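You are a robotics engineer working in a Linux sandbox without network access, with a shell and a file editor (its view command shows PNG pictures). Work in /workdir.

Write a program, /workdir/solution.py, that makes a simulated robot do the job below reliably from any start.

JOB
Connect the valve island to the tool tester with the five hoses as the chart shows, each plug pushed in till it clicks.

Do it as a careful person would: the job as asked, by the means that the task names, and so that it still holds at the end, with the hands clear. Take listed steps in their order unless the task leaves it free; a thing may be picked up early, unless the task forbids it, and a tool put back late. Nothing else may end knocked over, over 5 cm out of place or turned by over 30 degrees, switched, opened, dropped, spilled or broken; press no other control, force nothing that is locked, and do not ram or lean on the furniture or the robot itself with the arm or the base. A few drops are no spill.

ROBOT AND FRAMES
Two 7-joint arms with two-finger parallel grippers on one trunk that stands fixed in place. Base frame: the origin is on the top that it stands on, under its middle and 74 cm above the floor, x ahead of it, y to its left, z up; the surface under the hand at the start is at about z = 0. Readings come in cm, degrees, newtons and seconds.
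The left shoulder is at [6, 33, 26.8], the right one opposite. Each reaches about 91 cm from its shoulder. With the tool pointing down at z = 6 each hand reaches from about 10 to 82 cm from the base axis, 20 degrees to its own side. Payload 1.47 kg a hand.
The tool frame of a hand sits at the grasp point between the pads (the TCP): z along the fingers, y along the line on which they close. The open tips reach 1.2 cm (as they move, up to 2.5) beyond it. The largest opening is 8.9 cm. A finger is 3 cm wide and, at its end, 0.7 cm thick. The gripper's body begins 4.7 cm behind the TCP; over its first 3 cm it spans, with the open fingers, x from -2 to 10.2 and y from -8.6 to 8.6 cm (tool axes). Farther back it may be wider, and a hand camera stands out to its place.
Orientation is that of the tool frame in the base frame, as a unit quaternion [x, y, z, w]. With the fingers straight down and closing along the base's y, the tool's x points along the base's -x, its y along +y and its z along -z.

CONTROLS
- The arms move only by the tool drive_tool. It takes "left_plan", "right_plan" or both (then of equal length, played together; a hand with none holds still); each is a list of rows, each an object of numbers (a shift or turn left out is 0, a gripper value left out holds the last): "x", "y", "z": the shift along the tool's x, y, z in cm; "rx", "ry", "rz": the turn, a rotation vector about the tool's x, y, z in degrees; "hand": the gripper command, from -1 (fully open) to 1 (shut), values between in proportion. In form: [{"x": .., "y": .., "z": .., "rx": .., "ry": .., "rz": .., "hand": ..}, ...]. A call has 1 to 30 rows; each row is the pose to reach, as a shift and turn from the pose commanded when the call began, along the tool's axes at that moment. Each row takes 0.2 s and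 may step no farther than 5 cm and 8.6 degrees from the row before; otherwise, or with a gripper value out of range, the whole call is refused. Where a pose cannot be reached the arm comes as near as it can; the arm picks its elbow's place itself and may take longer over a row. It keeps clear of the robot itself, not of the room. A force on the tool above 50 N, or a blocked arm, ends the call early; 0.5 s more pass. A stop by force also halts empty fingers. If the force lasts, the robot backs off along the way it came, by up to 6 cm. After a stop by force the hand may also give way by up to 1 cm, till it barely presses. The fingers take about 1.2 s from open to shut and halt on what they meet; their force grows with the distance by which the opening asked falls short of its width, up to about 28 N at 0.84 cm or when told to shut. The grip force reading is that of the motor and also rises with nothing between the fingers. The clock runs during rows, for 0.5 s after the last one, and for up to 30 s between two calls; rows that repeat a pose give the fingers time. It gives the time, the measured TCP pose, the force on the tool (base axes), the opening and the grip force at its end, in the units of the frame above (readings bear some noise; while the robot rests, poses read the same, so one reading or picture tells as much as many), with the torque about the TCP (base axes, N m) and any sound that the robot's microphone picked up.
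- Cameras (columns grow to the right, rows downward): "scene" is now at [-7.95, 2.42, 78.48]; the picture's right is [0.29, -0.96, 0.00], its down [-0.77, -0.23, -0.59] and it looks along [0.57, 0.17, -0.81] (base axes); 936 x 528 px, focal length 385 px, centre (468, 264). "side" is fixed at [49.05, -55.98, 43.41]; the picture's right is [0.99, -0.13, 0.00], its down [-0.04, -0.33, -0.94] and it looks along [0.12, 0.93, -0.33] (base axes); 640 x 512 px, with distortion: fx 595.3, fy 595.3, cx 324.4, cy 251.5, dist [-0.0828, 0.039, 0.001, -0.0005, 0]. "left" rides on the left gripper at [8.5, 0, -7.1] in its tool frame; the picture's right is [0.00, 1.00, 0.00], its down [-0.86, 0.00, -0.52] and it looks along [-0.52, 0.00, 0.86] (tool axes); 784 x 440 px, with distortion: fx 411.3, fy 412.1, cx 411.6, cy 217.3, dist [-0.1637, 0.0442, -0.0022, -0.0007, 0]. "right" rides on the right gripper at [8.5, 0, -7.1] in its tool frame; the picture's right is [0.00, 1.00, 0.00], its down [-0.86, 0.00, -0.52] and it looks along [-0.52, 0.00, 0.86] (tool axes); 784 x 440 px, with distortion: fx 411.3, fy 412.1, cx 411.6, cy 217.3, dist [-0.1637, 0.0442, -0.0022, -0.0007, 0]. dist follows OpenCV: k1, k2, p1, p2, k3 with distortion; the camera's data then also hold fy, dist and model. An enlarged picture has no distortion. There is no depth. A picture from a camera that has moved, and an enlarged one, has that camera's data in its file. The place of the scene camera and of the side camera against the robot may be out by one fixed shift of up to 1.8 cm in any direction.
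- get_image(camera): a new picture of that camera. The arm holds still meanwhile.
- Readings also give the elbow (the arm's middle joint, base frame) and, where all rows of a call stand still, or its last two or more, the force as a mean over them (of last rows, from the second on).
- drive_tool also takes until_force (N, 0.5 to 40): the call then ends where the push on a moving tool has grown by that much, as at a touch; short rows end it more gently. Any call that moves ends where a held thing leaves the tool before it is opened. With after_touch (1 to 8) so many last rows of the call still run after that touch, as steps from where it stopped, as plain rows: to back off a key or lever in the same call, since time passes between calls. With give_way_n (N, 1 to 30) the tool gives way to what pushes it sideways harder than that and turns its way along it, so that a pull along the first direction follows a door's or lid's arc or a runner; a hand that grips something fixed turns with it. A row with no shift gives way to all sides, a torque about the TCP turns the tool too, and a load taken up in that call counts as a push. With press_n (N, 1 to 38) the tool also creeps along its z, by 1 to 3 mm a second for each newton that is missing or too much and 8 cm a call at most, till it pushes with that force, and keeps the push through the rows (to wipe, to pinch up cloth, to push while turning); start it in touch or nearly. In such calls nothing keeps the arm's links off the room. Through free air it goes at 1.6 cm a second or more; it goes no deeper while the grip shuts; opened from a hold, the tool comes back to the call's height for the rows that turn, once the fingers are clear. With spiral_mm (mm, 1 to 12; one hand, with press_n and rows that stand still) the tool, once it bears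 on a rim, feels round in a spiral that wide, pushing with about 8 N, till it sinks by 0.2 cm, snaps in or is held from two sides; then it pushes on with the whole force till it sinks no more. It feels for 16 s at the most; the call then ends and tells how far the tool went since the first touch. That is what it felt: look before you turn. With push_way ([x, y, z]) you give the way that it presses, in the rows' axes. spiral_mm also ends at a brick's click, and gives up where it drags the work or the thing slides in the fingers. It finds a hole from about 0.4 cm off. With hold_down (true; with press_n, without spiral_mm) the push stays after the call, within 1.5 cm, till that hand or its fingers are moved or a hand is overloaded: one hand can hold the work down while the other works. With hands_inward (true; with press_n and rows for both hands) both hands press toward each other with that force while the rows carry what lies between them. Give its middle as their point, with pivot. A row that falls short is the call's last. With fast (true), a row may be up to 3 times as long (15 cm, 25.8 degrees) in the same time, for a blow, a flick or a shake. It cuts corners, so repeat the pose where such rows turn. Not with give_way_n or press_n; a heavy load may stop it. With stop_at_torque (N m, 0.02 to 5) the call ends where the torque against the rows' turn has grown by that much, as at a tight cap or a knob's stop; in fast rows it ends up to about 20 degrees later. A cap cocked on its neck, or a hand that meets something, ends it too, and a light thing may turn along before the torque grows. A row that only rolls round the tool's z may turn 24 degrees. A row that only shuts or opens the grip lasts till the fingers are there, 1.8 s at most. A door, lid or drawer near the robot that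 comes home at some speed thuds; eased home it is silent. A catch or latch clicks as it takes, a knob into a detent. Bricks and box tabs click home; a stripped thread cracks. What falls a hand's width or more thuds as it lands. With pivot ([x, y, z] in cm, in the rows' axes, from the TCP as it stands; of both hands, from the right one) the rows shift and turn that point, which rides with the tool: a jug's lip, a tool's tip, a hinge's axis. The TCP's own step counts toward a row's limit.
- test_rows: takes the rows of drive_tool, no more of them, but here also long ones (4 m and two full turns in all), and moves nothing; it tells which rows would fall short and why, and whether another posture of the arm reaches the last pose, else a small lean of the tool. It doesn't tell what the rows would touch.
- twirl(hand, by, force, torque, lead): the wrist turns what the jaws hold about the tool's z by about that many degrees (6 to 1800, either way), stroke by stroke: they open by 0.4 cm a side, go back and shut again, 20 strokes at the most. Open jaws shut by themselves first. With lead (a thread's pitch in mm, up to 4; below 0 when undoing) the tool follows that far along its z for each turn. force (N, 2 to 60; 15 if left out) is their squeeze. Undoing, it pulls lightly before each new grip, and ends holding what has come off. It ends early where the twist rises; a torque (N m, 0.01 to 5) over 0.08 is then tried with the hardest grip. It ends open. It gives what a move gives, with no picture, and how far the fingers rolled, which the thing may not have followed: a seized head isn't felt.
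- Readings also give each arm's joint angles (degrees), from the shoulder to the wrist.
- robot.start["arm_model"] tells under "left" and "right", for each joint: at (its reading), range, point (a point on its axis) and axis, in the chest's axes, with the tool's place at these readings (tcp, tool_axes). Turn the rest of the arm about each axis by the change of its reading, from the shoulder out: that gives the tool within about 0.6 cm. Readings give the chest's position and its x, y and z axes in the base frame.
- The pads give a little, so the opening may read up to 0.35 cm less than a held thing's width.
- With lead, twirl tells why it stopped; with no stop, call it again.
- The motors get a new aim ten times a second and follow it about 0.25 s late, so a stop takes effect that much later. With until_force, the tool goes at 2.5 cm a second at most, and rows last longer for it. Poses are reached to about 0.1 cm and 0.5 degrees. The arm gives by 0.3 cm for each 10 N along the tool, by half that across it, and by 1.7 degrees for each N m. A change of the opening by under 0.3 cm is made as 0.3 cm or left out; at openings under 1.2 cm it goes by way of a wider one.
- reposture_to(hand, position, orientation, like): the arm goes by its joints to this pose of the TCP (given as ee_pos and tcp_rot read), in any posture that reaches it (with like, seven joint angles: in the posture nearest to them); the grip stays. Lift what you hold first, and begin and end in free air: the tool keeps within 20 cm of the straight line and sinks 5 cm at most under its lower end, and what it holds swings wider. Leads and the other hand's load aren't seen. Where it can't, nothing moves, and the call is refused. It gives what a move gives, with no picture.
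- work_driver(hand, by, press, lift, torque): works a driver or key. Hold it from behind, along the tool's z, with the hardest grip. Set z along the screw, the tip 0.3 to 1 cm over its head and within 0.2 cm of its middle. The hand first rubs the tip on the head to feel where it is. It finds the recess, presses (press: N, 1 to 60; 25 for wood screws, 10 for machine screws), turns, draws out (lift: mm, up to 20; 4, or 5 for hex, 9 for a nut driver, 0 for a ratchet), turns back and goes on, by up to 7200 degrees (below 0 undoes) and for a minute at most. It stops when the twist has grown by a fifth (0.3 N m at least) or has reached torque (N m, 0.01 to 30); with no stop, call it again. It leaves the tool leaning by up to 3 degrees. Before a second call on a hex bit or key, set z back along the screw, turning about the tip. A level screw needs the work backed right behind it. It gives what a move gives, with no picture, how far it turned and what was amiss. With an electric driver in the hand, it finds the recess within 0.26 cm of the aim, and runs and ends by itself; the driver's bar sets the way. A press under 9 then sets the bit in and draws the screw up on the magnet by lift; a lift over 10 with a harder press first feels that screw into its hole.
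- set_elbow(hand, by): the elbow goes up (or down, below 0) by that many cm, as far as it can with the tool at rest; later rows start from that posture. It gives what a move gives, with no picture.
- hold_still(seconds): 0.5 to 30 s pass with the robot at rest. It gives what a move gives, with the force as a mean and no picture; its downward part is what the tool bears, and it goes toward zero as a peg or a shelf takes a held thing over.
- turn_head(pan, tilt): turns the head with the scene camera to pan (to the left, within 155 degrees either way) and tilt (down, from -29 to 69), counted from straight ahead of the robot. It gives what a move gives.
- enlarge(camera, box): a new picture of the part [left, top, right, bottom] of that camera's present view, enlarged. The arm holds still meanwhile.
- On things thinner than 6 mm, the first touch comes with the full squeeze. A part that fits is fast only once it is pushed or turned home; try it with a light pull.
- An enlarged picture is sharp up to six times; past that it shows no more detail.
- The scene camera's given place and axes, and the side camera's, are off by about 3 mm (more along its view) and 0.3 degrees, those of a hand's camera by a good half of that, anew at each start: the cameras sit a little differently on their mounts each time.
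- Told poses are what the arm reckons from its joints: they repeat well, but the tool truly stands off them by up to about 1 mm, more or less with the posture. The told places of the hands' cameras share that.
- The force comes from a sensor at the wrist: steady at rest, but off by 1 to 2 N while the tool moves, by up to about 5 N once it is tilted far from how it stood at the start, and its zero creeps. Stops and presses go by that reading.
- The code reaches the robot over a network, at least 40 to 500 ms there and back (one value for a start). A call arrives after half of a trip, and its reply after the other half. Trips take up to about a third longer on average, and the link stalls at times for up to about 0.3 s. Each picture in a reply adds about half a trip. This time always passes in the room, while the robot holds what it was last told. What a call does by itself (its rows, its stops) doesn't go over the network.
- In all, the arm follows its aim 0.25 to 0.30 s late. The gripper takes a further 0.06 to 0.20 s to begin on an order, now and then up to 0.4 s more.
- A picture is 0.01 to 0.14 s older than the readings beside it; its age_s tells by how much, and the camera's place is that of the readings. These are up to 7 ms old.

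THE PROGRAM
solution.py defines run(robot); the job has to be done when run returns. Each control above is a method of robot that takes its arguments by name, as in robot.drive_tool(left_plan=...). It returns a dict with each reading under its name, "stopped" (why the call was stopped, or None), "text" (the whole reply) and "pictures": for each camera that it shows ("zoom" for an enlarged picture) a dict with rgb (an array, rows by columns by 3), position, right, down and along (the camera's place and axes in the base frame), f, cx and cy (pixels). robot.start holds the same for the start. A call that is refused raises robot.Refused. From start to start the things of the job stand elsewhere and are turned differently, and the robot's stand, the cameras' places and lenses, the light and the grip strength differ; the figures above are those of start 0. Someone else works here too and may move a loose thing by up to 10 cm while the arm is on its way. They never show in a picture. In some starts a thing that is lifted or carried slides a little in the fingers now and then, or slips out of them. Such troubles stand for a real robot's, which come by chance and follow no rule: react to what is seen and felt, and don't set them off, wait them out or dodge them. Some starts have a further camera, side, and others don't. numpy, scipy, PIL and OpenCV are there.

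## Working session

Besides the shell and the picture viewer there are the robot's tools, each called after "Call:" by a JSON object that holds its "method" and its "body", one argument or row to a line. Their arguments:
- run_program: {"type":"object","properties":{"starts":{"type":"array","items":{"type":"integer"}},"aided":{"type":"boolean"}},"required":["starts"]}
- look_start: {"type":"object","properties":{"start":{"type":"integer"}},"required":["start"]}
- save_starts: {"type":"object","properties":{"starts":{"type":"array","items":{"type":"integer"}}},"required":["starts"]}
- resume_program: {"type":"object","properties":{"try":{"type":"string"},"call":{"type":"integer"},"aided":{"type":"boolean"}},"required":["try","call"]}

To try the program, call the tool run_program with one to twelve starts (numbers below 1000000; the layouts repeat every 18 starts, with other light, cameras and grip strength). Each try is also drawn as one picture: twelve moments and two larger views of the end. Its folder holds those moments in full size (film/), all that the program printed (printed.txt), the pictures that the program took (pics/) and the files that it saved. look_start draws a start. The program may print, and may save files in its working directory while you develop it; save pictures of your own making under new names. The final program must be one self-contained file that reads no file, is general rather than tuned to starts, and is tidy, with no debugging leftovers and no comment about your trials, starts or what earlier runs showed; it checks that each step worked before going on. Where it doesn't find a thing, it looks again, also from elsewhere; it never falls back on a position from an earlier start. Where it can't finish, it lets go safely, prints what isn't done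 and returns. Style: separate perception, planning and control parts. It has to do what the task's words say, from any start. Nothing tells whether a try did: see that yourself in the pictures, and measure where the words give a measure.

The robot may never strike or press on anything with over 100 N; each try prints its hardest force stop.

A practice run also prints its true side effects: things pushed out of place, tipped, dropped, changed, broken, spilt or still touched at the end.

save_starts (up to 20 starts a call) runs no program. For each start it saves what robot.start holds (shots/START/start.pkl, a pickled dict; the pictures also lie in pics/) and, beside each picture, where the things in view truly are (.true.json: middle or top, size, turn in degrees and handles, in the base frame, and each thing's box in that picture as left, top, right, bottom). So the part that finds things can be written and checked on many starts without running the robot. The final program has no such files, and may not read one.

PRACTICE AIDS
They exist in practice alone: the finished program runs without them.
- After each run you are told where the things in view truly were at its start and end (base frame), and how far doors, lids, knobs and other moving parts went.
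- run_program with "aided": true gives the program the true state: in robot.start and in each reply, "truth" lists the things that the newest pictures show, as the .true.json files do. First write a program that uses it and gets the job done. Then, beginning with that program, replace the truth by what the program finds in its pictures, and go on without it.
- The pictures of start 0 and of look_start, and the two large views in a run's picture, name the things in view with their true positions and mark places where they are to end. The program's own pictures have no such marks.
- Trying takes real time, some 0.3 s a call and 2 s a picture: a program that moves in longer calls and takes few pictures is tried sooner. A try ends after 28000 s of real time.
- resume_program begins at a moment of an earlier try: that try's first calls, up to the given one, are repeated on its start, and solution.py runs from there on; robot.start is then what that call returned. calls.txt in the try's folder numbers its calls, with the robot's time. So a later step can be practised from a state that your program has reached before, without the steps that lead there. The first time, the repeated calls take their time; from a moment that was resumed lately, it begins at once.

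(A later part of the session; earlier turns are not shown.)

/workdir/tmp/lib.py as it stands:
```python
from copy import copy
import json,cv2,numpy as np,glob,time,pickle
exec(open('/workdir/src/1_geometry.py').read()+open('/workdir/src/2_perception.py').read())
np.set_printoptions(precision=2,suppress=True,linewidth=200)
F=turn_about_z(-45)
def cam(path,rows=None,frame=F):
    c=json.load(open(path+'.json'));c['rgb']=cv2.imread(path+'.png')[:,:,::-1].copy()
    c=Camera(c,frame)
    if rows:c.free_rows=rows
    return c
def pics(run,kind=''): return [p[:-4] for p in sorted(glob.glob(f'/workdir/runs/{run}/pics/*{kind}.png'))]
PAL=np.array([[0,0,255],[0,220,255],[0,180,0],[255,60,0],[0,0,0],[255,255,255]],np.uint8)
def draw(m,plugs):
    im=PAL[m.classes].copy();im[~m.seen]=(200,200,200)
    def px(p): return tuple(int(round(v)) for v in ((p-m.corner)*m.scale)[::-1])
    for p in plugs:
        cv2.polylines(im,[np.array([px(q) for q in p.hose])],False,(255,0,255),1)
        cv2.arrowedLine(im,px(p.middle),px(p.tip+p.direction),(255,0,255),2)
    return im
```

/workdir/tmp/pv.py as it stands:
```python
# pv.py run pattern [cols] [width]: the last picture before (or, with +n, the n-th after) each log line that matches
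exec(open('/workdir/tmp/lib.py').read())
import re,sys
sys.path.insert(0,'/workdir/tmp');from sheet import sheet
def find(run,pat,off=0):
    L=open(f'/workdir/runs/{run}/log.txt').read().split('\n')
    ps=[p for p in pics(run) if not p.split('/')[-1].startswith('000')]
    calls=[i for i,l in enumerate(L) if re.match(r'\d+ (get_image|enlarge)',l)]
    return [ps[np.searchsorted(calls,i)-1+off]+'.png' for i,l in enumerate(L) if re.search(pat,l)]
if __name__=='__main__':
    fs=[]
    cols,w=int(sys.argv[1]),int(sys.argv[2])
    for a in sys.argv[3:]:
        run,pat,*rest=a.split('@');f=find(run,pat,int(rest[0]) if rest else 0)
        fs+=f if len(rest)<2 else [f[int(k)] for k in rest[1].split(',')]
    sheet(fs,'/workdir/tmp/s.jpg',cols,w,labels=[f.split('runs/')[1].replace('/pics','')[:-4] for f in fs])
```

View /workdir/tmp/s.jpg

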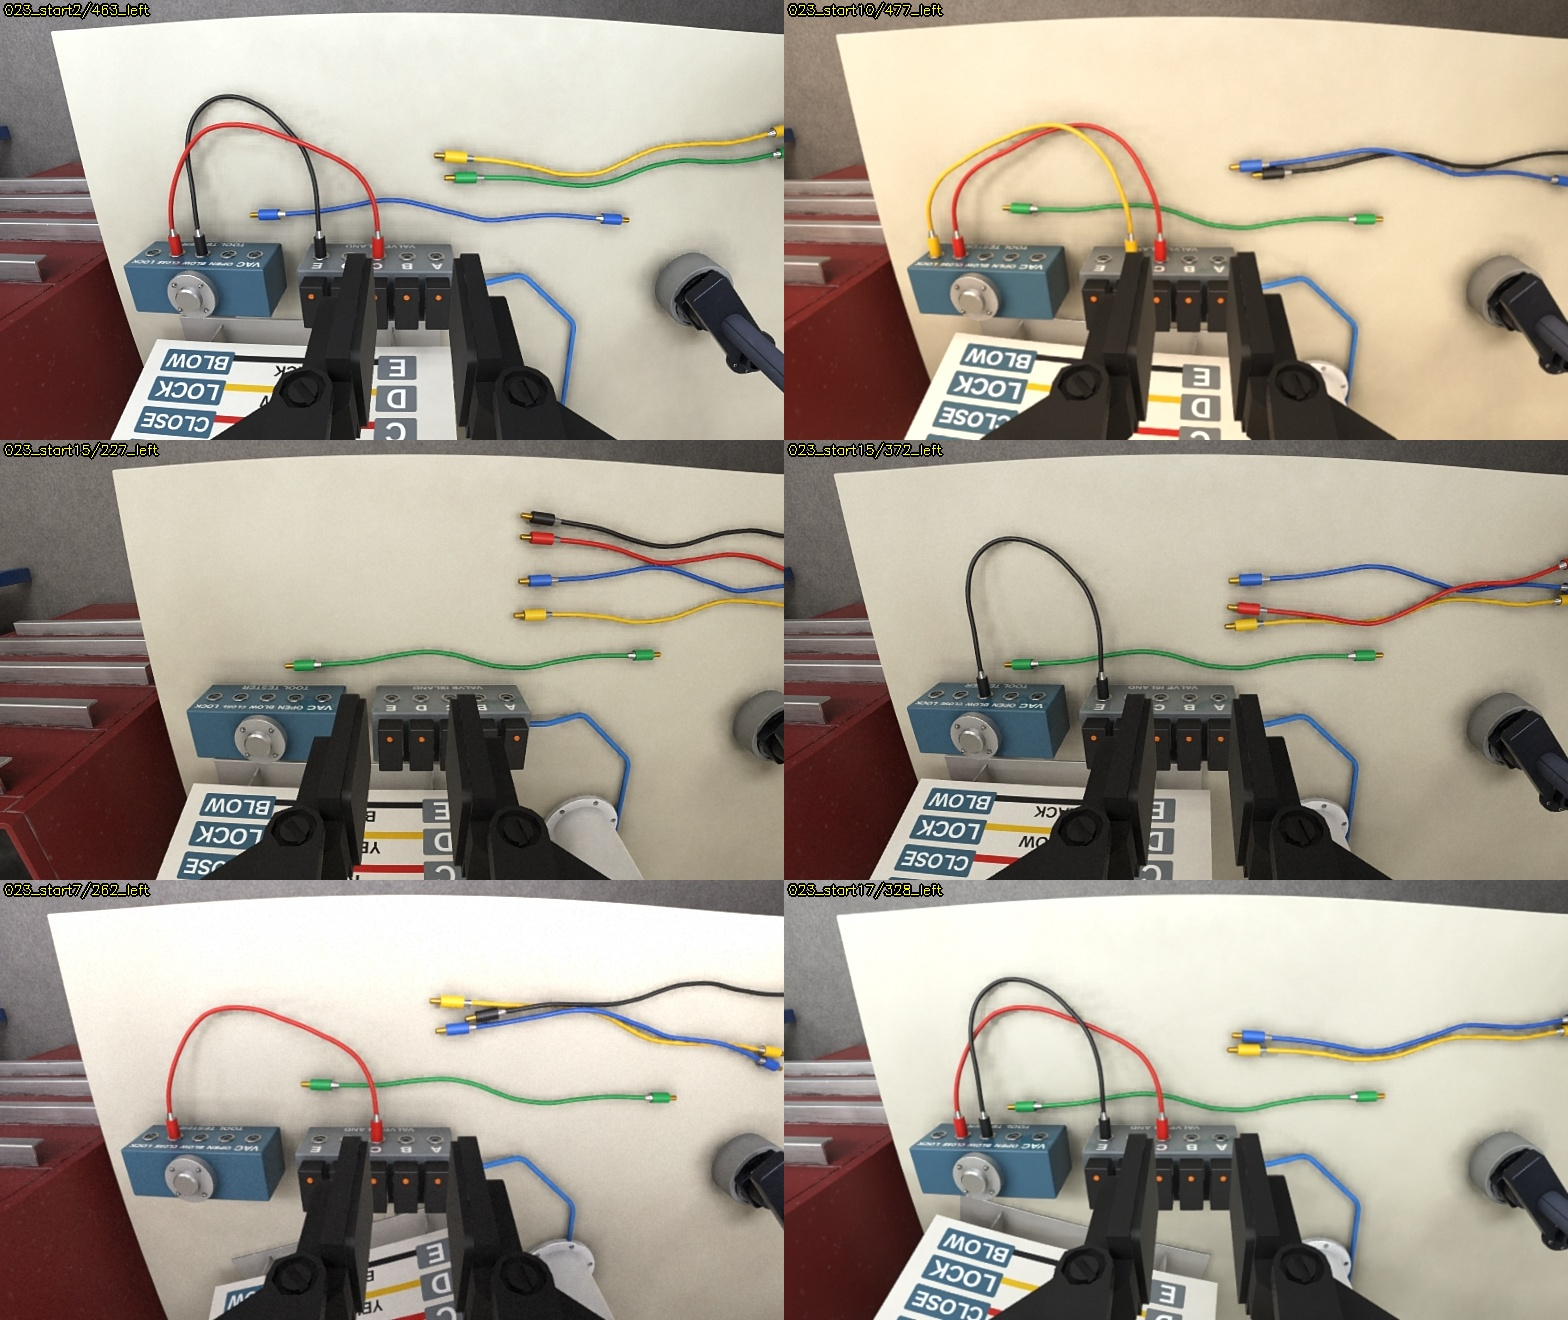

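```bash
cd /workdir && cat src/1_geometry.py
```

```text
"""Connect the valve island to the tool tester with five hoses, as the chart shows.

The left arm does the work and its hand camera does the looking. It finds the ports and reads
their labels and the chart, draws the hoses aside into lanes, so that no finished loop comes to
lie on a loose hose, and then pushes each hose's plugs into their ports till they click.

Lengths are in cm, angles in degrees and forces in newtons. Places are given in the bench frame:
the base frame turned about z, so that x points out of the ports and y along their row.
"""
from collections import Counter
from contextlib import suppress
from copy import copy
from dataclasses import dataclass, field, replace
from itertools import chain

import cv2
import numpy as np
from scipy import ndimage
from scipy.optimize import linear_sum_assignment
from scipy.spatial.transform import Rotation

# The parts.
HOSE_COUNT = 5
HOSE_LENGTH = 47.0          # between the middles of its plugs
HOSE_WIDTH = 0.6
NIPPLE_LENGTH = 1.3
BODY_LENGTH = 2.7
BODY_WIDTH = 1.44
RING_RADII = (0.73, 1.0)    # the steel ring round a port
RING_HEIGHT = 0.3
HOLE_RADIUS = 0.37

# The hand.
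FULL_OPENING = 8.9
FINGER_END = 2.5            # how far nearly shut fingers reach beyond the TCP
FINGER_HALF_WIDTH = 1.5
FINGER_THICKNESS = 0.7
CAMERA_PLACE = np.array([8.5, 0.0, -7.1])
CAMERA_TILT = 31.1

UP = np.array([0.0, 0.0, 1.0])


# ----------------------------------------------------------------------------------------------
# Geometry
# ----------------------------------------------------------------------------------------------

def turn_about_z(angle):
    return Rotation.from_euler("z", angle, degrees=True).as_matrix()


def direction_of(heading):
    return np.array([np.cos(np.radians(heading)), np.sin(np.radians(heading))])


def heading_of(direction):
    return float(np.degrees(np.arctan2(direction[1], direction[0])))


def wrapped(angle):
    return (angle + 180.0) % 360.0 - 180.0


def tool_axes(heading, lean=0.0, roll=0.0):
    """Fingers down with the camera toward heading; the wrist leans that way and rolls about it."""
    turn = Rotation.from_euler("ZXY", [heading, roll, lean], degrees=True)
    return turn.as_matrix() @ np.diag([1.0, -1.0, -1.0])


@dataclass
class Pose:
    position: np.ndarray
    axes: np.ndarray

    @classmethod
    def placing(cls, tool_point, place, axes):
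        """The pose with these axes that brings a point of the tool to a place."""
        return cls(np.asarray(place, float) - axes @ tool_point, axes)

    @classmethod
    def viewing(cls, place, tilt, heading=0.0):
        """The pose that has the hand camera at a place, looking tilt off the vertical."""
        return cls.placing(CAMERA_PLACE, place, tool_axes(heading, tilt - CAMERA_TILT))

    def shifted(self, shift):
        return Pose(self.position + shift, self.axes)

    def backed(self, distance):
        """The pose drawn back along the fingers."""
        return self.shifted(-distance * self.axes[:, 2])

    def apply(self, tool_points):
        return self.position + np.asarray(tool_points) @ self.axes.T


def waypoints(start, poses, step, turn_step):
    """Poses at most a step and a turn apart, on straight lines from a start through some poses."""
    path = []
    for last, pose in zip([start, *poses], poses):
        shift = pose.position - last.position
        turn = Rotation.from_matrix(pose.axes @ last.axes.T).as_rotvec()
        count = int(np.ceil(max(np.linalg.norm(shift) / step, np.degrees(np.linalg.norm(turn)) / turn_step, 1)))
        path += [Pose(last.position + shift * part, Rotation.from_rotvec(turn * part).as_matrix() @ last.axes)
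                 for part in np.arange(1, count + 1) / count]
    return path


class Camera:
    """A picture with the place and the lens that it was taken with."""

    def __init__(self, picture, frame, shift=0.0):
        self.rgb = np.asarray(picture["rgb"], np.float32)
        self.position = np.asarray(picture["position"], float) @ frame + shift
        self.axes = np.array([picture["right"], picture["down"], picture["along"]], float) @ frame
        self.focal = np.array([picture["f"], picture.get("fy", picture["f"])], float)
        self.centre = np.array([picture["cx"], picture["cy"]], float)
        self.lens = np.asarray(picture.get("dist", np.zeros(5)), float)
        self.free_rows = self.rgb.shape[0]

    def project(self, points):
        """The pixels of points; those far outside the view come out negative."""
        local = (np.asarray(points) - self.position) @ self.axes.T
        depth = np.maximum(local[..., 2], 1e-3)
        x, y = local[..., 0] / depth, local[..., 1] / depth
        outside = x * x + y * y > 2.5
        x, y = np.where(outside, 0.0, x), np.where(outside, 0.0, y)
        r2 = x * x + y * y
        k1, k2, p1, p2, k3 = self.lens
        radial = 1 + r2 * (k1 + r2 * (k2 + r2 * k3))
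        bent = np.stack([x * radial + 2 * p1 * x * y + p2 * (r2 + 2 * x * x),
                         y * radial + 2 * p2 * x * y + p1 * (r2 + 2 * y * y)], axis=-1)
        return np.where(outside[..., None], -100.0, bent * self.focal + self.centre)

    def sample(self, points):
        """The colours seen at a grid of points, and which of the points are in free view."""
        pixels = self.project(points).astype(np.float32)
        colours = cv2.remap(self.rgb, pixels, None, cv2.INTER_LINEAR, borderMode=cv2.BORDER_REPLICATE)
        limits = (self.rgb.shape[1] - 1, self.free_rows - 1)
        return colours, np.all((pixels >= 0) & (pixels <= limits), axis=-1)


def grid(origin, row_axis, rows, column_axis, columns):
    """Points on a plane, as an array of rows by columns by 3."""
    return (np.asarray(origin, float) + np.multiply.outer(rows, row_axis)[:, None]
            + np.multiply.outer(columns, column_axis)[None])


class ArmModel:
    """The kinematics of one arm, in the base frame."""

    def __init__(self, model, chest):
        self.home = np.array(model["at"], float)
        self.limits = np.array(model["range"], float)
        self.points = np.array(model["point"], float) + chest
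        self.axes = np.array(model["axis"], float)
        self.axes /= np.linalg.norm(self.axes, axis=1, keepdims=True)
        self.tool = Pose(np.array(model["tcp"], float) + chest,
                         Rotation.from_matrix(np.array(model["tool_axes"]).T).as_matrix())

    def chain(self, joints):
        """The joints' points and axes, and the tool's pose."""
        turns = Rotation.from_rotvec(self.axes * np.radians(joints - self.home)[:, None]).as_matrix()
        rotation, shift, points, axes = np.eye(3), np.zeros(3), [], []
        for point, axis, turn in zip(self.points, self.axes, turns):
            points.append(rotation @ point + shift)
            axes.append(rotation @ axis)
            shift = shift + rotation @ (point - turn @ point)
            rotation = rotation @ turn
        tool = Pose(rotation @ self.tool.position + shift, rotation @ self.tool.axes)
        return np.array(points), np.array(axes), tool

    def swivel(self, joints):
        """How far the elbow is swung to the right about the line from shoulder to wrist."""
        shoulder, elbow, wrist = self.chain(joints)[0][[1, 3, 5]]
        line = (wrist - shoulder) / np.linalg.norm(wrist - shoulder)
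        top = UP - line * line[2]
        return np.degrees(np.arctan2((elbow - shoulder) @ np.cross(line, top), (elbow - shoulder) @ top))

    def solve(self, pose, swivel, joints):
        """The joint angles near the given ones that reach a pose with that swivel, or None."""
        joints = np.array(joints, float)
        for _ in range(60):
            points, axes, tool = self.chain(joints)
            present = self.swivel(joints)
            error = np.r_[pose.position - tool.position,
                          30 * Rotation.from_matrix(pose.axes @ tool.axes.T).as_rotvec(),
                          20 * np.radians(wrapped(swivel - present))]
            if np.abs(error).max() < 0.05:
                return wrapped(joints)
            jacobian = np.zeros((7, 7))
            jacobian[:3] = np.cross(axes, tool.position - points).T
            jacobian[3:6] = 30 * axes.T
            for joint in range(4):
                jacobian[6, joint] = 2000 * (self.swivel(joints + 0.01 * np.eye(7)[joint]) - present)
            step = np.degrees(np.linalg.solve(jacobian.T @ jacobian + np.eye(7), jacobian.T @ error))
            joints += step * min(1.0, 15 / np.abs(step).max())
        return None
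```

```bash
cd /workdir && cat src/2_perception.py
```

```text
# ----------------------------------------------------------------------------------------------
# Perception: colours
# ----------------------------------------------------------------------------------------------

COLOURS = ("red", "yellow", "green", "blue", "black")
HUES = np.array([0.0, 52.0, 138.0, 220.0])
BRASS = COLOURS.index("yellow")
BLACK = COLOURS.index("black")
PLAIN = -1


def disc(diameter):
    size = int(round(diameter)) // 2 * 2 + 1
    return cv2.getStructuringElement(cv2.MORPH_ELLIPSE, (size, size))


def opened(mask, diameter):
    return cv2.morphologyEx(mask.astype(np.uint8), cv2.MORPH_OPEN, disc(diameter)) > 0


def closed(mask, diameter):
    return cv2.morphologyEx(mask.astype(np.uint8), cv2.MORPH_CLOSE, disc(diameter)) > 0


def white_of(colours):
    """The colour of the pale ground among some colours; if it is overexposed, its dimmer parts tell the tint."""
    colours = colours.reshape(-1, 3) + 1.0
    darkest = colours.min(axis=1)
    level = np.percentile(darkest, 92)
    white = np.median(colours[darkest >= 0.8 * level], axis=0)
    dimmer = colours[(darkest >= 0.68 * level) & (colours.max(axis=1) < 250)]
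    if white.max() < 250 or len(dimmer) < 200:
        return white
    tint = np.median(dimmer, axis=0)
    return tint * (white / tint).max()


def classify(relative, level=1.0):
    """Each pixel's index in COLOURS, or PLAIN, from its colour relative to the ground's white."""
    hue, saturation, value = cv2.split(cv2.cvtColor(relative.astype(np.float32), cv2.COLOR_RGB2HSV))
    vivid = (saturation > 0.42) & (saturation * value > 0.17 * level)
    nearest = np.abs(wrapped(hue[..., None] - HUES)).argmin(axis=-1)
    # A shadow on the table is warmer in tint than the table, and black plastic is cooler.
    tint = np.log((relative[..., 2] + 0.02) / (relative[..., 0] + 0.02))
    limit = 0.53 + 2.3 * np.clip(np.minimum(tint, 0.24 - tint), -0.09, 0.08)
    return np.where(vivid, nearest, np.where(value < limit * level, BLACK, PLAIN))


# ----------------------------------------------------------------------------------------------
# Perception: the camera's mount
# ----------------------------------------------------------------------------------------------

# The outline of a wide open finger as the hand camera sees it: each edge's ends and its outward way.
FINGER_OUTLINE = (((1.47, 4.65, 1.15), (1.47, 5.03, 1.15), (0, 0, 1)),
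                  ((1.17, 4.5, 1.15), (-1.07, 4.5, 1.15), (0, 0, 1)),
                  ((-1.47, 4.5, 0.75), (-1.47, 4.5, -0.85), (-1, 0, 0)),
                  ((1.47, 5.28, 0.85), (1.47, 5.28, -0.05), (0, 1, 0)))


def mount_error(cameras, hand):
    """How far the hand camera sits off its told place, in tool axes, from where the open fingers show.

    The fingers are what stays dark in all the pictures; hand is the pose for the last of them.
    """
    camera = copy(cameras[-1])
    camera.rgb = np.max([other.rgb for other in cameras], axis=0)
    points = np.vstack([np.linspace(start, end, 8) for start, end, _ in FINGER_OUTLINE])
    outward = np.repeat([way for _, _, way in FINGER_OUTLINE], 8, axis=0)
    points, outward = (np.vstack([part, part * (1, -1, 1)]) for part in (points, outward))
    error = np.zeros(3)
    for reach, depth in ((0.72, 0.14), (0.12, 0.06)):
        steps = np.linspace(-reach, reach, 15)
        errors = error + np.stack(np.meshgrid(steps, steps, steps), axis=-1).reshape(-1, 1, 3)
        outside, inside = (camera.sample(hand.apply(points + side * outward - errors))[0] for side in (depth, -depth))
        contrast = (outside - inside).mean(axis=(1, 2))
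        error = errors[contrast.argmax(), 0]
    return error if contrast.max() > 40 else np.zeros(3)


# ----------------------------------------------------------------------------------------------
# Perception: the ports and their labels
# ----------------------------------------------------------------------------------------------

@dataclass(eq=False)
class Port:
    place: np.ndarray           # the middle of its hole, on the box's face
    label: tuple = None


def ring_match(camera, x, ys, zs):
    """How much each point of an upright plane looks like the middle of a port (rows are z)."""
    step = ys[1] - ys[0]
    colours, seen = camera.sample(grid([x, 0, 0], UP, zs, [0, 1, 0], ys))
    brightness = np.log(colours.min(axis=-1) + 12.0)
    sight = camera.position - (x, ys.mean(), zs.mean())
    parallax = -RING_HEIGHT * sight[1:] / sight[0]
    half = int(1.45 / step)
    dz, dy = np.mgrid[-half:half + 1, -half:half + 1] * step
    radius = np.hypot(dy - parallax[0], dz - parallax[1])
    pattern = ((radius > RING_RADII[0]) & (radius < RING_RADII[1])) - 1.0 * (np.hypot(dy, dz) < HOLE_RADIUS)
    pattern = ndimage.gaussian_filter(pattern, 0.06 / step).astype(np.float32)
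    padded = cv2.copyMakeBorder(brightness, half, half, half, half, cv2.BORDER_REPLICATE)
    return np.where(seen, cv2.matchTemplate(padded, pattern, cv2.TM_CCOEFF_NORMED), 0.0)


def ring_volume(cameras, xs, ys, zs):
    """The views' mean ring match over a block of space, indexed by x, z and y."""
    return np.array([np.mean([ring_match(camera, x, ys, zs) for camera in cameras], axis=0) for x in xs])


def find_port_row(cameras, xs, ys, zs, known):
    """The best row of evenly spaced rings beside the known rows, or None."""
    volume = ndimage.maximum_filter(ring_volume(cameras, xs, ys, zs), (1, 2, 2))
    for row in known:
        volume[..., (ys > row[0, 1] - 2.5) & (ys < row[-1, 1] + 2.5)] = 0.0
    best_score, best_row = 0.34, None
    for pitch in np.arange(2.8, 4.6, 0.04):
        shifts = np.round(np.arange(HOSE_COUNT) * pitch / (ys[1] - ys[0])).astype(int)
        rings = np.array([volume[..., shift:shift + len(ys) - shifts[-1]] for shift in shifts])
        score = (rings.min(axis=0) + rings.mean(axis=0)) / 2
        i, k, j = np.unravel_index(score.argmax(), score.shape)
        if score[i, k, j] > best_score and rings[:, i, k, j].min() > 0.27:
            best_score, best_row = score[i, k, j], np.array([[xs[i], ys[j + shift], zs[k]] for shift in shifts])
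    return best_row


def refine_port_row(cameras, row):
    """The row's ports as two close views show them, or None."""
    places = []
    for x, y, z in row:
        xs = x + np.arange(-1.2, 1.21, 0.1)
        ys, zs = y + np.arange(-2.4, 2.41, 0.05), z + np.arange(-2.7, 2.71, 0.05)
        volume = ring_volume(cameras, xs, ys, zs)
        if volume.max() < 0.35:
            return None
        i, k, j = ndimage.center_of_mass(np.maximum(volume - 0.9 * volume.max(), 0))
        places.append([xs[0] + 0.1 * i, ys[0] + 0.05 * j, zs[0] + 0.05 * k])
    places, order = np.array(places), np.arange(len(row))
    slope, start = np.polyfit(order, places, 1)
    line = start + np.outer(order, slope)
    line[:, 2] = places[:, 2].mean()
    return line if np.abs(line - places).max() < 0.4 else None


def lettering(patch):
    """The pale lettering on a dark patch: its picture at a fixed size, and its width by height."""
    grey = cv2.normalize(cv2.GaussianBlur(patch.min(axis=-1), (0, 0), 0.8), None, 0, 255, cv2.NORM_MINMAX)
    _, ink = cv2.threshold(grey.astype(np.uint8), 0, 1, cv2.THRESH_OTSU)
    _, marks, stats, _ = cv2.connectedComponentsWithStats(ink)
    heights = stats[1:, cv2.CC_STAT_HEIGHT]
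    if len(heights) == 0:
        return np.zeros((20, 60)), 1.0
    letters = np.isin(marks, 1 + np.flatnonzero(heights > 0.6 * heights.max()))
    left, top, width, height = cv2.boundingRect(letters.astype(np.uint8))
    picture = cv2.resize(grey[top:top + height, left:left + width], (60, 20), interpolation=cv2.INTER_AREA)
    picture = ndimage.gaussian_filter(picture, 1.0)
    picture -= picture.mean()
    return picture / (np.linalg.norm(picture) + 1e-6), width / height


def port_label(camera, place, pitch):
    """The lettering above a port."""
    points = grid(place, UP, np.arange(3.35, 1.15, -0.03), [0, 1, 0], np.arange(-pitch / 2, pitch / 2, 0.03))
    return lettering(camera.sample(points)[0])


def label_likeness(one, other):
    return float((one[0] * other[0]).sum() - 0.3 * abs(np.log(one[1] / other[1])))


def plug_gap(camera, port, colour, white):
    """How far a plug of that colour stands off its seat in a port, or None if there is none."""
    step = 0.05
    xs = np.arange(0.0, 5.2, step)
    points = grid(port.place + 0.4 * UP, [1, 0, 0], xs, [0, 1, 0], np.arange(-0.55, 0.56, step))
    colours = cv2.GaussianBlur(camera.sample(points)[0], (0, 0), 1.0)
    share = (classify(colours / white, 0.9) == colour).mean(axis=1)
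    ends = np.flatnonzero((xs > BODY_LENGTH - 0.6) & (xs < BODY_LENGTH + 1.6))
    scores = [share[end - 30:end].mean() - share[end:end + 14].mean() for end in ends]
    return xs[ends[np.argmax(scores)]] - BODY_LENGTH if max(scores) > 0.35 else None


# ----------------------------------------------------------------------------------------------
# Perception: the chart
# ----------------------------------------------------------------------------------------------

def box_corners(mask):
    """The corners of a roughly upright box: top left, top right, bottom right, bottom left."""
    picks = [np.argmin(columns + rows), np.argmax(columns - rows),
             np.argmax(columns + rows), np.argmin(columns - rows)]
    return np.float32([[columns[pick], rows[pick]] for pick in picks])


def is_box(mask):
    corners = box_corners(mask)
    width, height = np.linalg.norm(corners[[1, 3]] - corners[0], axis=1)
    return 0.9 * height < width < 4 * height and 0.82 < cv2.contourArea(corners) / mask.sum() < 1.1


def chart_label(colours, mask):
    """The lettering in one of the chart's boxes."""
    corners = box_corners(mask)
    height = 80
    width = int(height * np.linalg.norm(corners[1] - corners[0]) / np.linalg.norm(corners[3] - corners[0]))
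    upright = np.float32([[0, 0], [width, 0], [width, height], [0, height]])
    patch = cv2.warpPerspective(colours, cv2.getPerspectiveTransform(corners, upright), (width, height))
    return lettering(patch[4:-4, 4:-4])


def read_chart(camera, middle):
    """The chart's lines near a place, by colour: each joins two lettered boxes."""
    scale = 12.0
    points = grid(middle, [-0.45, 0, 0.89], np.arange(24, -24, -1 / scale), [0, 1, 0], np.arange(-36, 36, 1 / scale))
    colours, seen = camera.sample(points)
    relative = cv2.GaussianBlur(colours / white_of(colours[seen]), (0, 0), 0.7)
    darkest = relative.min(axis=-1)
    paper = cv2.morphologyEx(darkest, cv2.MORPH_CLOSE, disc(5.5 * scale))
    ink = (darkest < 0.76 * paper) & (darkest < 0.45 * paper + 0.55 * cv2.erode(darkest, disc(0.8 * scale)))
    gaps, _ = ndimage.label(~ink)
    ink |= (np.bincount(gaps.ravel()) < 9 * scale ** 2)[gaps]
    thick = cv2.morphologyEx(ink.astype(np.uint8), cv2.MORPH_OPEN, np.ones((21, 21), np.uint8)) > 0
    boxes, _ = ndimage.label(thick)
    classes, lines = classify(relative, paper), {}
    for colour in range(len(COLOURS)):
        bars, _ = ndimage.label(opened((classes == colour) & ink & ~thick, 0.4 * scale))
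        for number, (_, columns) in enumerate(ndimage.find_objects(bars), 1):
            if columns.stop - columns.start < 8 * scale:
                continue
            near = cv2.dilate((bars == number).astype(np.uint8), np.ones((1, 17), np.uint8)) > 0
            ends = [boxes == box for box in np.unique(boxes[near & thick])]
            if len(ends) == 2 and all(seen[end].all() and is_box(end) for end in ends):
                lines[colour] = [chart_label(colours, end) for end in ends]
    return lines


def is_legible(labels, ports):
    return all(max(label_likeness(label, port.label) for port in ports) > 0.5 for label in labels)


def match_chart(lines, ports):
    """For each colour its two ports, the one with the greater y first; None if a label is unclear."""
    ends = [(colour, label) for colour, labels in lines.items() for label in labels]
    likeness = np.array([[label_likeness(label, port.label) for port in ports] for _, label in ends])
    rows, columns = linear_sum_assignment(-likeness)
    if likeness[rows, columns].min() < 0.4:
        return None
    wiring = {}
    for row, column in zip(rows, columns):
        wiring.setdefault(ends[row][0], []).append(ports[column])
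    return {colour: sorted(pair, key=lambda port: -port.place[1]) for colour, pair in wiring.items()}


# ----------------------------------------------------------------------------------------------
# Perception: the table, the hoses and their plugs
# ----------------------------------------------------------------------------------------------

class Bench:
    """What stands fixed: the two boxes with their ports, and the table."""

    def __init__(self, rows):
        self.rows = rows
        self.ports = [port for row in rows for port in row]
        self.face = max(port.place[0] for port in self.ports)
        self.first, self.last = self.ports[0].place[1], self.ports[-1].place[1]
        self.blocks = []
        for row in rows:
            (x, left, z), right = row[0].place, row[-1].place[1]
            self.blocks.append(np.array([[x - 10, left - 2.4, -5], [x + 0.1, right + 2.4, z + 4.0]]))
            self.blocks.append(np.array([[x - 10, left - 1.6, -5], [x - 0.5, right + 1.6, z + 7.3]]))
        self.front = self.end = np.inf      # the table's edges in x and in y

    def inside_table(self, points):
        """How far points lie within the table's edges."""
        return ((self.front, self.end) - np.asarray(points)[..., :2]).min(axis=-1)

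    def shows(self, points, eye):
        """Which points are on the table, and not behind a box as seen from an eye."""
        shown = (self.inside_table(points) > -0.5) & (points[..., 0] > self.face - 6)
        for block in self.blocks:
            entry, leave = (block[:, None, None] - eye) / (points - eye + 1e-9)
            entry, leave = np.minimum(entry, leave).max(axis=-1), np.maximum(entry, leave).min(axis=-1)
            shown &= entry > np.minimum(leave, 1.0)
        return shown

    def clearance(self, points):
        """The least distance from some points to the boxes."""
        return min(np.linalg.norm(np.maximum(np.maximum(low - points, points - high), 0), axis=-1).min()
                   for low, high in self.blocks)


@dataclass(eq=False)
class Plug:
    colour: int
    middle: np.ndarray          # of its body
    direction: np.ndarray       # toward its tip
    hose: np.ndarray = field(default=None, repr=False)      # points along its hose
    covered: float = 0.0        # how much of that hose lies under other hoses

    @property
    def tip(self):
        return self.middle + self.direction * (BODY_LENGTH / 2 + NIPPLE_LENGTH)

    @property
    def is_far_end(self):
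        """Whether it points along the bench, away from the robot."""
        return self.direction[1] > -0.2


def patch_points(along, across):
    """Points of a rectangle in a plug's or a finger's own axes."""
    return np.array([(a, b) for a in np.linspace(*along) for b in across])


def placed(points, middle, direction):
    """Such points on the table, for one or for many places and directions."""
    middle, direction = np.asarray(middle)[..., None, :], np.asarray(direction)[..., None, :]
    return middle + points[:, :1] * direction + points[:, 1:] * (direction[..., ::-1] * (-1, 1))


class TableMap:
    """The table as seen from straight above, with each spot's colour."""

    TRACE_STEP = 0.4
    BODY = patch_points((-1.3, 1.3, 9), (-0.58, -0.3, 0.3, 0.58))
    NIPPLE = patch_points((1.95, 2.5, 3), (-0.15, 0.15))
    TAIL = patch_points((-4.4, -2.9, 4), (-0.12, 0.12))
    FERRULE = patch_points((-2.05, -1.85, 2), (-0.1, 0.1))
    AROUND = np.vstack([patch_points((-1.1, 1.1, 4), (-0.92, 0.92)),
                        patch_points((1.7, 2.0, 2), (-0.58, 0.58)),
                        patch_points((-2.0, -1.7, 2), (-0.62, 0.62))])

    def __init__(self, camera, bench, corner, size, scale):
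        self.corner, self.scale, self.eye = np.asarray(corner, float), scale, camera.position
        xs, ys = (np.arange(int(length * scale)) / scale for length in size)
        points = grid([*self.corner, BODY_WIDTH / 2], [1, 0, 0], xs, [0, 1, 0], ys)
        colours, seen = camera.sample(points)
        self.seen = seen & bench.shows(points, camera.position)
        self.white = white_of(colours[self.seen]) if self.seen.any() else np.full(3, 255.0)
        relative = cv2.GaussianBlur(colours / self.white, (0, 0), 0.7)
        darkest = np.where(self.seen, relative.min(axis=-1), 0).astype(np.float32)
        level = cv2.blur(cv2.morphologyEx(darkest, cv2.MORPH_CLOSE, disc(3.5 * scale)), (5, 5))
        classes = np.where(self.seen, classify(relative, np.maximum(level, 0.3)), PLAIN)
        # Thin dark lines are shadows, and thin pale lines in black are highlights.
        black = closed(opened(classes == BLACK, 0.3 * scale), 0.7 * scale)
        self.classes = np.where(np.isin(classes, (BLACK, PLAIN)), np.where(black, BLACK, PLAIN), classes)
        self.bulky = opened(self.classes != PLAIN, 1.05 * scale)
        self.layers = [ndimage.gaussian_filter((self.classes == colour).astype(np.float32), 0.09 * scale)
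                       for colour in range(len(COLOURS))]
        self.things = sum(self.layers)

    def read(self, layer, points, order=1):
        indices = np.moveaxis((np.asarray(points) - self.corner) * self.scale, -1, 0)
        return ndimage.map_coordinates(layer, indices, order=order, output=float)

    def sees(self, points):
        return self.read(self.seen, points, order=0) > 0

    def others(self, colour, points):
        """How far each point is taken up by something of another colour."""
        return self.read(self.things, points) - self.read(self.layers[colour], points)

    def plug_score(self, colour, middles, directions):
        def share(layer, points):
            return self.read(layer, placed(points, middles, directions)).mean(axis=-1)

        own = self.layers[colour]
        body = 0.7 * share(own, self.BODY) + 0.3 * share(self.things, self.BODY)
        return (body - 0.7 * share(own, self.AROUND) + 0.25 * share(self.layers[BRASS], self.NIPPLE)
                + 0.15 * share(own, self.TAIL) - 0.15 * share(own, self.FERRULE))

    def fit_plug(self, colour, middle):
        """The best fit of a plug near a place: its score and the plug."""
        heading, score = 0.0, 0.0
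        for reach, turn, turns in ((0.6, 180.0, 31), (0.24, 12.0, 9), (0.08, 4.0, 9)):
            steps = np.linspace(-reach, reach, 7)
            dx, dy, dh = (part.ravel() for part in np.meshgrid(steps, steps, np.linspace(-turn, turn, turns)))
            middles = middle + np.column_stack([dx, dy])
            scores = self.plug_score(colour, middles, direction_of(heading + dh).T)
            best = scores.argmax()
            middle, heading, score = middles[best], heading + dh[best], scores[best]
        return score, Plug(colour, middle, direction_of(heading))

    def seated_plug(self, colour, port):
        """The plug in a port, at the place on the map where it shows."""
        middle = port.place + (BODY_LENGTH / 2, 0, 0)
        sight = (middle - self.eye) / (middle - self.eye)[2]
        return Plug(colour, (middle + sight * (BODY_WIDTH / 2 - middle[2]))[:2], np.array([-1.0, 0.0]))

    def plugs(self, colour, seated=()):
        """The loose plugs of one colour that lie in view, each with its hose traced."""
        bulk = ndimage.gaussian_filter(self.layers[colour], 0.5 * self.scale)
        peaks = np.argwhere((bulk == ndimage.maximum_filter(bulk, int(1.5 * self.scale))) & (bulk > 0.52))
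        peaks = sorted(peaks, key=lambda peak: -bulk[tuple(peak)])[:8]
        fits = [self.fit_plug(colour, self.corner + peak / self.scale) for peak in peaks]
        found = []
        for score, plug in sorted(fits, key=lambda fit: -fit[0]):
            taken = [point for other in found for point in (other.middle, *other.hose[:-15])]
            apart = (all(np.linalg.norm(plug.middle - point) > 1.3 for point in taken)
                     and all(np.linalg.norm(plug.middle - other.middle) > 3.5 for other in seated))
            if score > 0.75 and apart and len(found) + len(seated) < 2:
                self.trace(plug)
                found.append(plug)
        return found

    def trace(self, plug):
        """Follow a plug's hose as far as it is in view, also under other hoses."""
        own = self.layers[plug.colour]
        point, heading = plug.middle - 2.4 * plug.direction, heading_of(-plug.direction)
        turns, ahead = np.arange(-16.0, 16.1, 2.0), np.array([0.4, 0.9, 1.4, 2.0])
        path, last_seen = [point], 0
        while len(path) * self.TRACE_STEP < HOSE_LENGTH - 5 and (len(path) - last_seen) * self.TRACE_STEP < 8:
            directions = direction_of(heading + turns).T
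            points = placed(np.array([(a, b) for a in ahead for b in (-0.2, 0, 0.2)]), point, directions)
            scores = (self.read(own, points) + 0.2 * self.read(self.things, points)).mean(axis=-1)
            best = np.argmax(scores - 0.004 * np.abs(turns))
            point, heading = point + self.TRACE_STEP * directions[best], heading + turns[best]
            path.append(point)
            if self.read(own, [point])[0] > 0.5:
                last_seen = len(path)
        plug.hose = np.array(path[:max(last_seen, 1)])
        plug.covered = self.TRACE_STEP * float((self.others(plug.colour, plug.hose) > 0.5).sum())

    def hose_at(self, colour, spot):
        """The middle and the direction of a hose near a spot, or None."""
        points = self.corner + np.argwhere(self.classes == colour) / self.scale
        for _ in range(2):
            near = points[np.linalg.norm(points - spot, axis=1) < 1.9]
            if not 1.0 < len(near) / self.scale ** 2 < 3.4:
                return None
            spot = near.mean(axis=0)
        direction = np.linalg.eigh(np.cov(near.T))[1][:, 1]
        slant = (spot - self.eye[:2]) / self.eye[2]
        return spot + slant * (BODY_WIDTH - HOSE_WIDTH) / 2, direction


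def table_edge(camera, origin, outward, along):
    """How far outward from an origin the table ends: where the colour of a strip changes for good."""
    distances = np.arange(0.0, 40.0, 0.2)
    colours, seen = camera.sample(grid(origin, outward, distances, along, np.arange(0.0, 20.0, 0.5)))
    count = np.argmin(np.r_[seen.all(axis=1), False])
    if count < 20:
        return np.inf
    profile = ndimage.median_filter(np.log(np.median(colours[:count], axis=1) + 10), (3, 1), mode="nearest")
    profile = ndimage.grey_closing(np.pad(profile, ((0, 25), (0, 0)), "edge"), (25, 1))
    change = np.linalg.norm(profile[6:] - profile[:-6], axis=1)
    sharp = np.flatnonzero(change > max(0.15, 0.4 * change.max()))
    return distances[sharp[0] + 5] if len(sharp) else np.inf


def table_edges(camera, bench):
    """The x of the table's front edge and the y of its end beyond the boxes."""
    x, y = bench.face + 4, bench.last - 6
    return (x + table_edge(camera, [x, bench.first - 15, 0], [1, 0, 0], [0, 1, 0]),
            y + table_edge(camera, [x, y, 0], [0, 1, 0], [1, 0, 0]))


def slid_tip(tip, slide):
    """The likeliest place of a held plug's tip that the camera has seen slide along the tool's x."""
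    sight = tip - CAMERA_PLACE
    return tip + slide * np.array([0.4, 0.0, -0.6 * sight[2] / sight[0]])


def held_tip(camera, hand, depth):
    """Where along the tool's x the held plug's nipple ends, if its axis lies at that depth."""
    along = np.arange(-5.5, -1.0, 0.02)
    points = hand.apply(grid([0, 0, depth], [1, 0, 0], along, [0, 1, 0], np.arange(-0.6, 0.61, 0.04)))
    colours = cv2.GaussianBlur(camera.sample(points)[0], (0, 0), 1.2)
    red, green, blue = np.moveaxis(colours + 4.0, -1, 0)
    brass = (blue < 0.58 * green) & (green < 1.05 * red) & (green > 0.5 * red)
    filled = np.maximum.accumulate(brass, axis=1) & np.maximum.accumulate(brass[:, ::-1], axis=1)[:, ::-1]
    stretches, _ = ndimage.label(ndimage.median_filter(filled.sum(axis=1) * 0.04, 7) > 0.35)
    starts = [rows.start for rows, in ndimage.find_objects(stretches) if rows.stop - rows.start > 10]
    return along[starts[-1]] if starts and starts[-1] > 0 else None
```

```bash
cd /workdir && grep -n -A42 'take red \[20.96' runs/023_start2/log.txt | cut -c1-200; python3 tmp/pv.py 3 640 '023_start2@take red \[20.96@0' '023_start2@take red \[20.96@1' '023_start2@take red \[20.96@2' '023_start2@take red \[20.96@3' '023_start2@take red \[20.96@4' '023_start2@take red \[20.96@6' '023_start2@take black \[26.69@0' '023_start2@take black \[26.69@1' '023_start2@take red \[29.76@0'
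```

```text
383:## take red [20.96 35.94] r3.5 h-91  
384-257 353.5 travel<look_again<g p [20.92 34.23 12.6 ] h-91 F [ 0.64 -0.07  0.3 ] w 2.3 q [135, 29, -97, 138, 29, 47, -119]
385-258 get_image look<look_again<g<take
386-   plugs red [([21.18, 38.37], 87, 20, 0.0)]
387-   again [0.18 1.59] dh -2.0
388-259 355.4 follow<take<g p [21.06 36.22 10.16] h-93 F [ 0.42 -0.14  0.3 ] w 2.61 q [126, 25, -90, 140, 28, 41, -123]
389-260 356.6 follow<touch_down<take p [21.09 37.05  4.22] h-93 F [ 0.35 -0.64  0.3 ] w 2.61 q [107, 28, -69, 140, 35, 32, -127]
390-261 359.0 nudge<touch_down<take p [21.12 37.33  2.73] h-93 F [-0.35  0.21  0.7 ] w 1.76 q  stopped in row 9 (left hand): the force on the tool changed by as much as was asked; the commanded pose n
391-262 359.8 nudge<touch_down<take p [21.09 37.24  2.81] h-93 F [0.42 0.28 0.4 ] w 2.54 q 
392-263 361.2 nudge<close_on<take p [21.09 37.25  2.8 ] h-93 F [0.36 0.29 0.43] w 1.4 q 
393-   tip [-3.44 -0.    2.56]
394-264 enlarge zoom<see_tip<g<connect
395-   held tip -5.420000000000002
396-265 362.6 follow<connect<g p [21.12 37.23 10.01] h-93 F [ 0.42 -0.14 -0.3 ] w 1.4 q [123, 24, -88, 139, 26, 40, -122]
397-266 363.8 travel<connect<g p [17.06 49.3   9.98] h-85 F [ 0.57  0.   -0.2 ] w 1.4 q [104, 35, -88, 137, 41, 45, -143]
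398-267 365.3 travel<connect<g p [17.11 65.04 10.02] h-85 F [ 0.35  0.21 -0.2 ] w 1.4 q [66, 44, -73, 117, 48, 52, -161]
399-268 367.7 travel<connect<g p [14.55 72.03 10.01] h0 F [ 0.28  0.   -0.2 ] w 1.44 q [48, 61, -76, 96, 53, 75, -83]
400-   tip [-3.44 -0.    2.56]
401-269 enlarge zoom<see_tip<g<insert
402-   held tip None
403-270 369.1 follow<insert<connect p [11.65 72.04  6.27] h0 F [ 1.27 -0.42 -0.1 ] w 1.44 q [48, 61, -73, 102, 55, 69, -87]
404-271 370.0 follow<insert<connect p [11.2  72.08  6.3 ] h-0 F [ 0.49 -0.35 -0.1 ] w 1.44 q [48, 61, -73, 102, 55, 70, -87]
405-272 371.2 nudge<push_home<g p [10.55 72.    6.25] h-0 F [ 0.21 -0.35 -0.2 ] w 1.44 q 
406-273 372.2 nudge<push_home<g p [10.32 72.02  6.24] h-0 F [ 0.64 -0.07 -0.3 ] w 1.44 q 
407-274 373.2 nudge<push_home<g p [10.01 72.02  6.33] h-0 F [ 0.85  0.   -0.1 ] w 1.44 q 
408-275 374.2 nudge<push_home<g p [ 9.74 72.03  6.28] h-0 F [ 0.85 -0.28 -0.1 ] w 1.44 q 
409-276 375.2 nudge<push_home<g p [ 9.4  72.    6.31] h-0 F [ 0.78 -0.21 -0.1 ] w 1.44 q 
410-277 376.2 nudge<push_home<g p [ 9.13 72.02  6.26] h-0 F [ 0.78 -0.49 -0.1 ] w 1.44 q 
411-278 377.2 nudge<push_home<g p [ 9.1  72.05  6.26] h-0 F [ 5.73 -0.07  0.  ] w 1.44 q 
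412-279 378.2 nudge<push_home<g p [ 9.09 72.    6.29] h-1 F [ 9.4   2.05 -1.6 ] w 1.44 q 
413-280 379.3 nudge<push_home<g p [ 9.04 72.01  6.29] h-1 F [12.16  0.14  0.5 ] w 1.4 q 
414-281 380.3 nudge<push_home<g p [ 8.92 71.98  6.22] h-1 F [14.5   0.64  0.  ] w 1.4 q 
415-282 381.3 nudge<push_home<g p [ 8.73 71.98  6.2 ] h-1 F [15.91  0.07  0.2 ] w 1.4 q 
416-283 382.3 nudge<push_home<g p [ 8.52 71.98  6.18] h-1 F [17.11  0.85  0.1 ] w 1.4 q 
417-284 383.3 nudge<push_home<g p [ 8.49 71.98  6.2 ] h-1 F [21.07  0.99  1.2 ] w 1.4 q 
418-285 384.3 nudge<push_home<g p [ 8.48 71.98  6.21] h-1 F [25.24  1.06  0.7 ] w 1.4 q 
419-286 385.3 nudge<push_home<g p [ 8.47 71.97  6.22] h-1 F [28.35  1.63  0.2 ] w 1.4 q 
420-287 386.3 nudge<push_home<g p [ 8.46 71.97  6.23] h-1 F [32.03  0.49  1.8 ] w 1.4 q 
421-288 387.4 nudge<push_home<g p [ 8.45 71.96  6.24] h-1 F [35.85  0.78  1.4 ] w 1.4 q 
422-289 388.8 nudge<unload<push_home p [ 8.49 72.02  6.18] h-0 F [12.45 -2.55 -0.6 ] w 1.4 q 
423-290 389.8 nudge<unload<push_home p [ 8.51 72.04  6.17] h-0 F [ 4.67 -1.56 -1.5 ] w 1.4 q 
424-291 390.6 nudge<unload<push_home p [ 8.53 72.17  6.22] h-0 F [ 2.4  -0.42 -1.2 ] w 1.4 q 
425-   pushed False 0.56 [-1.9   0.11 -0.06]
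```

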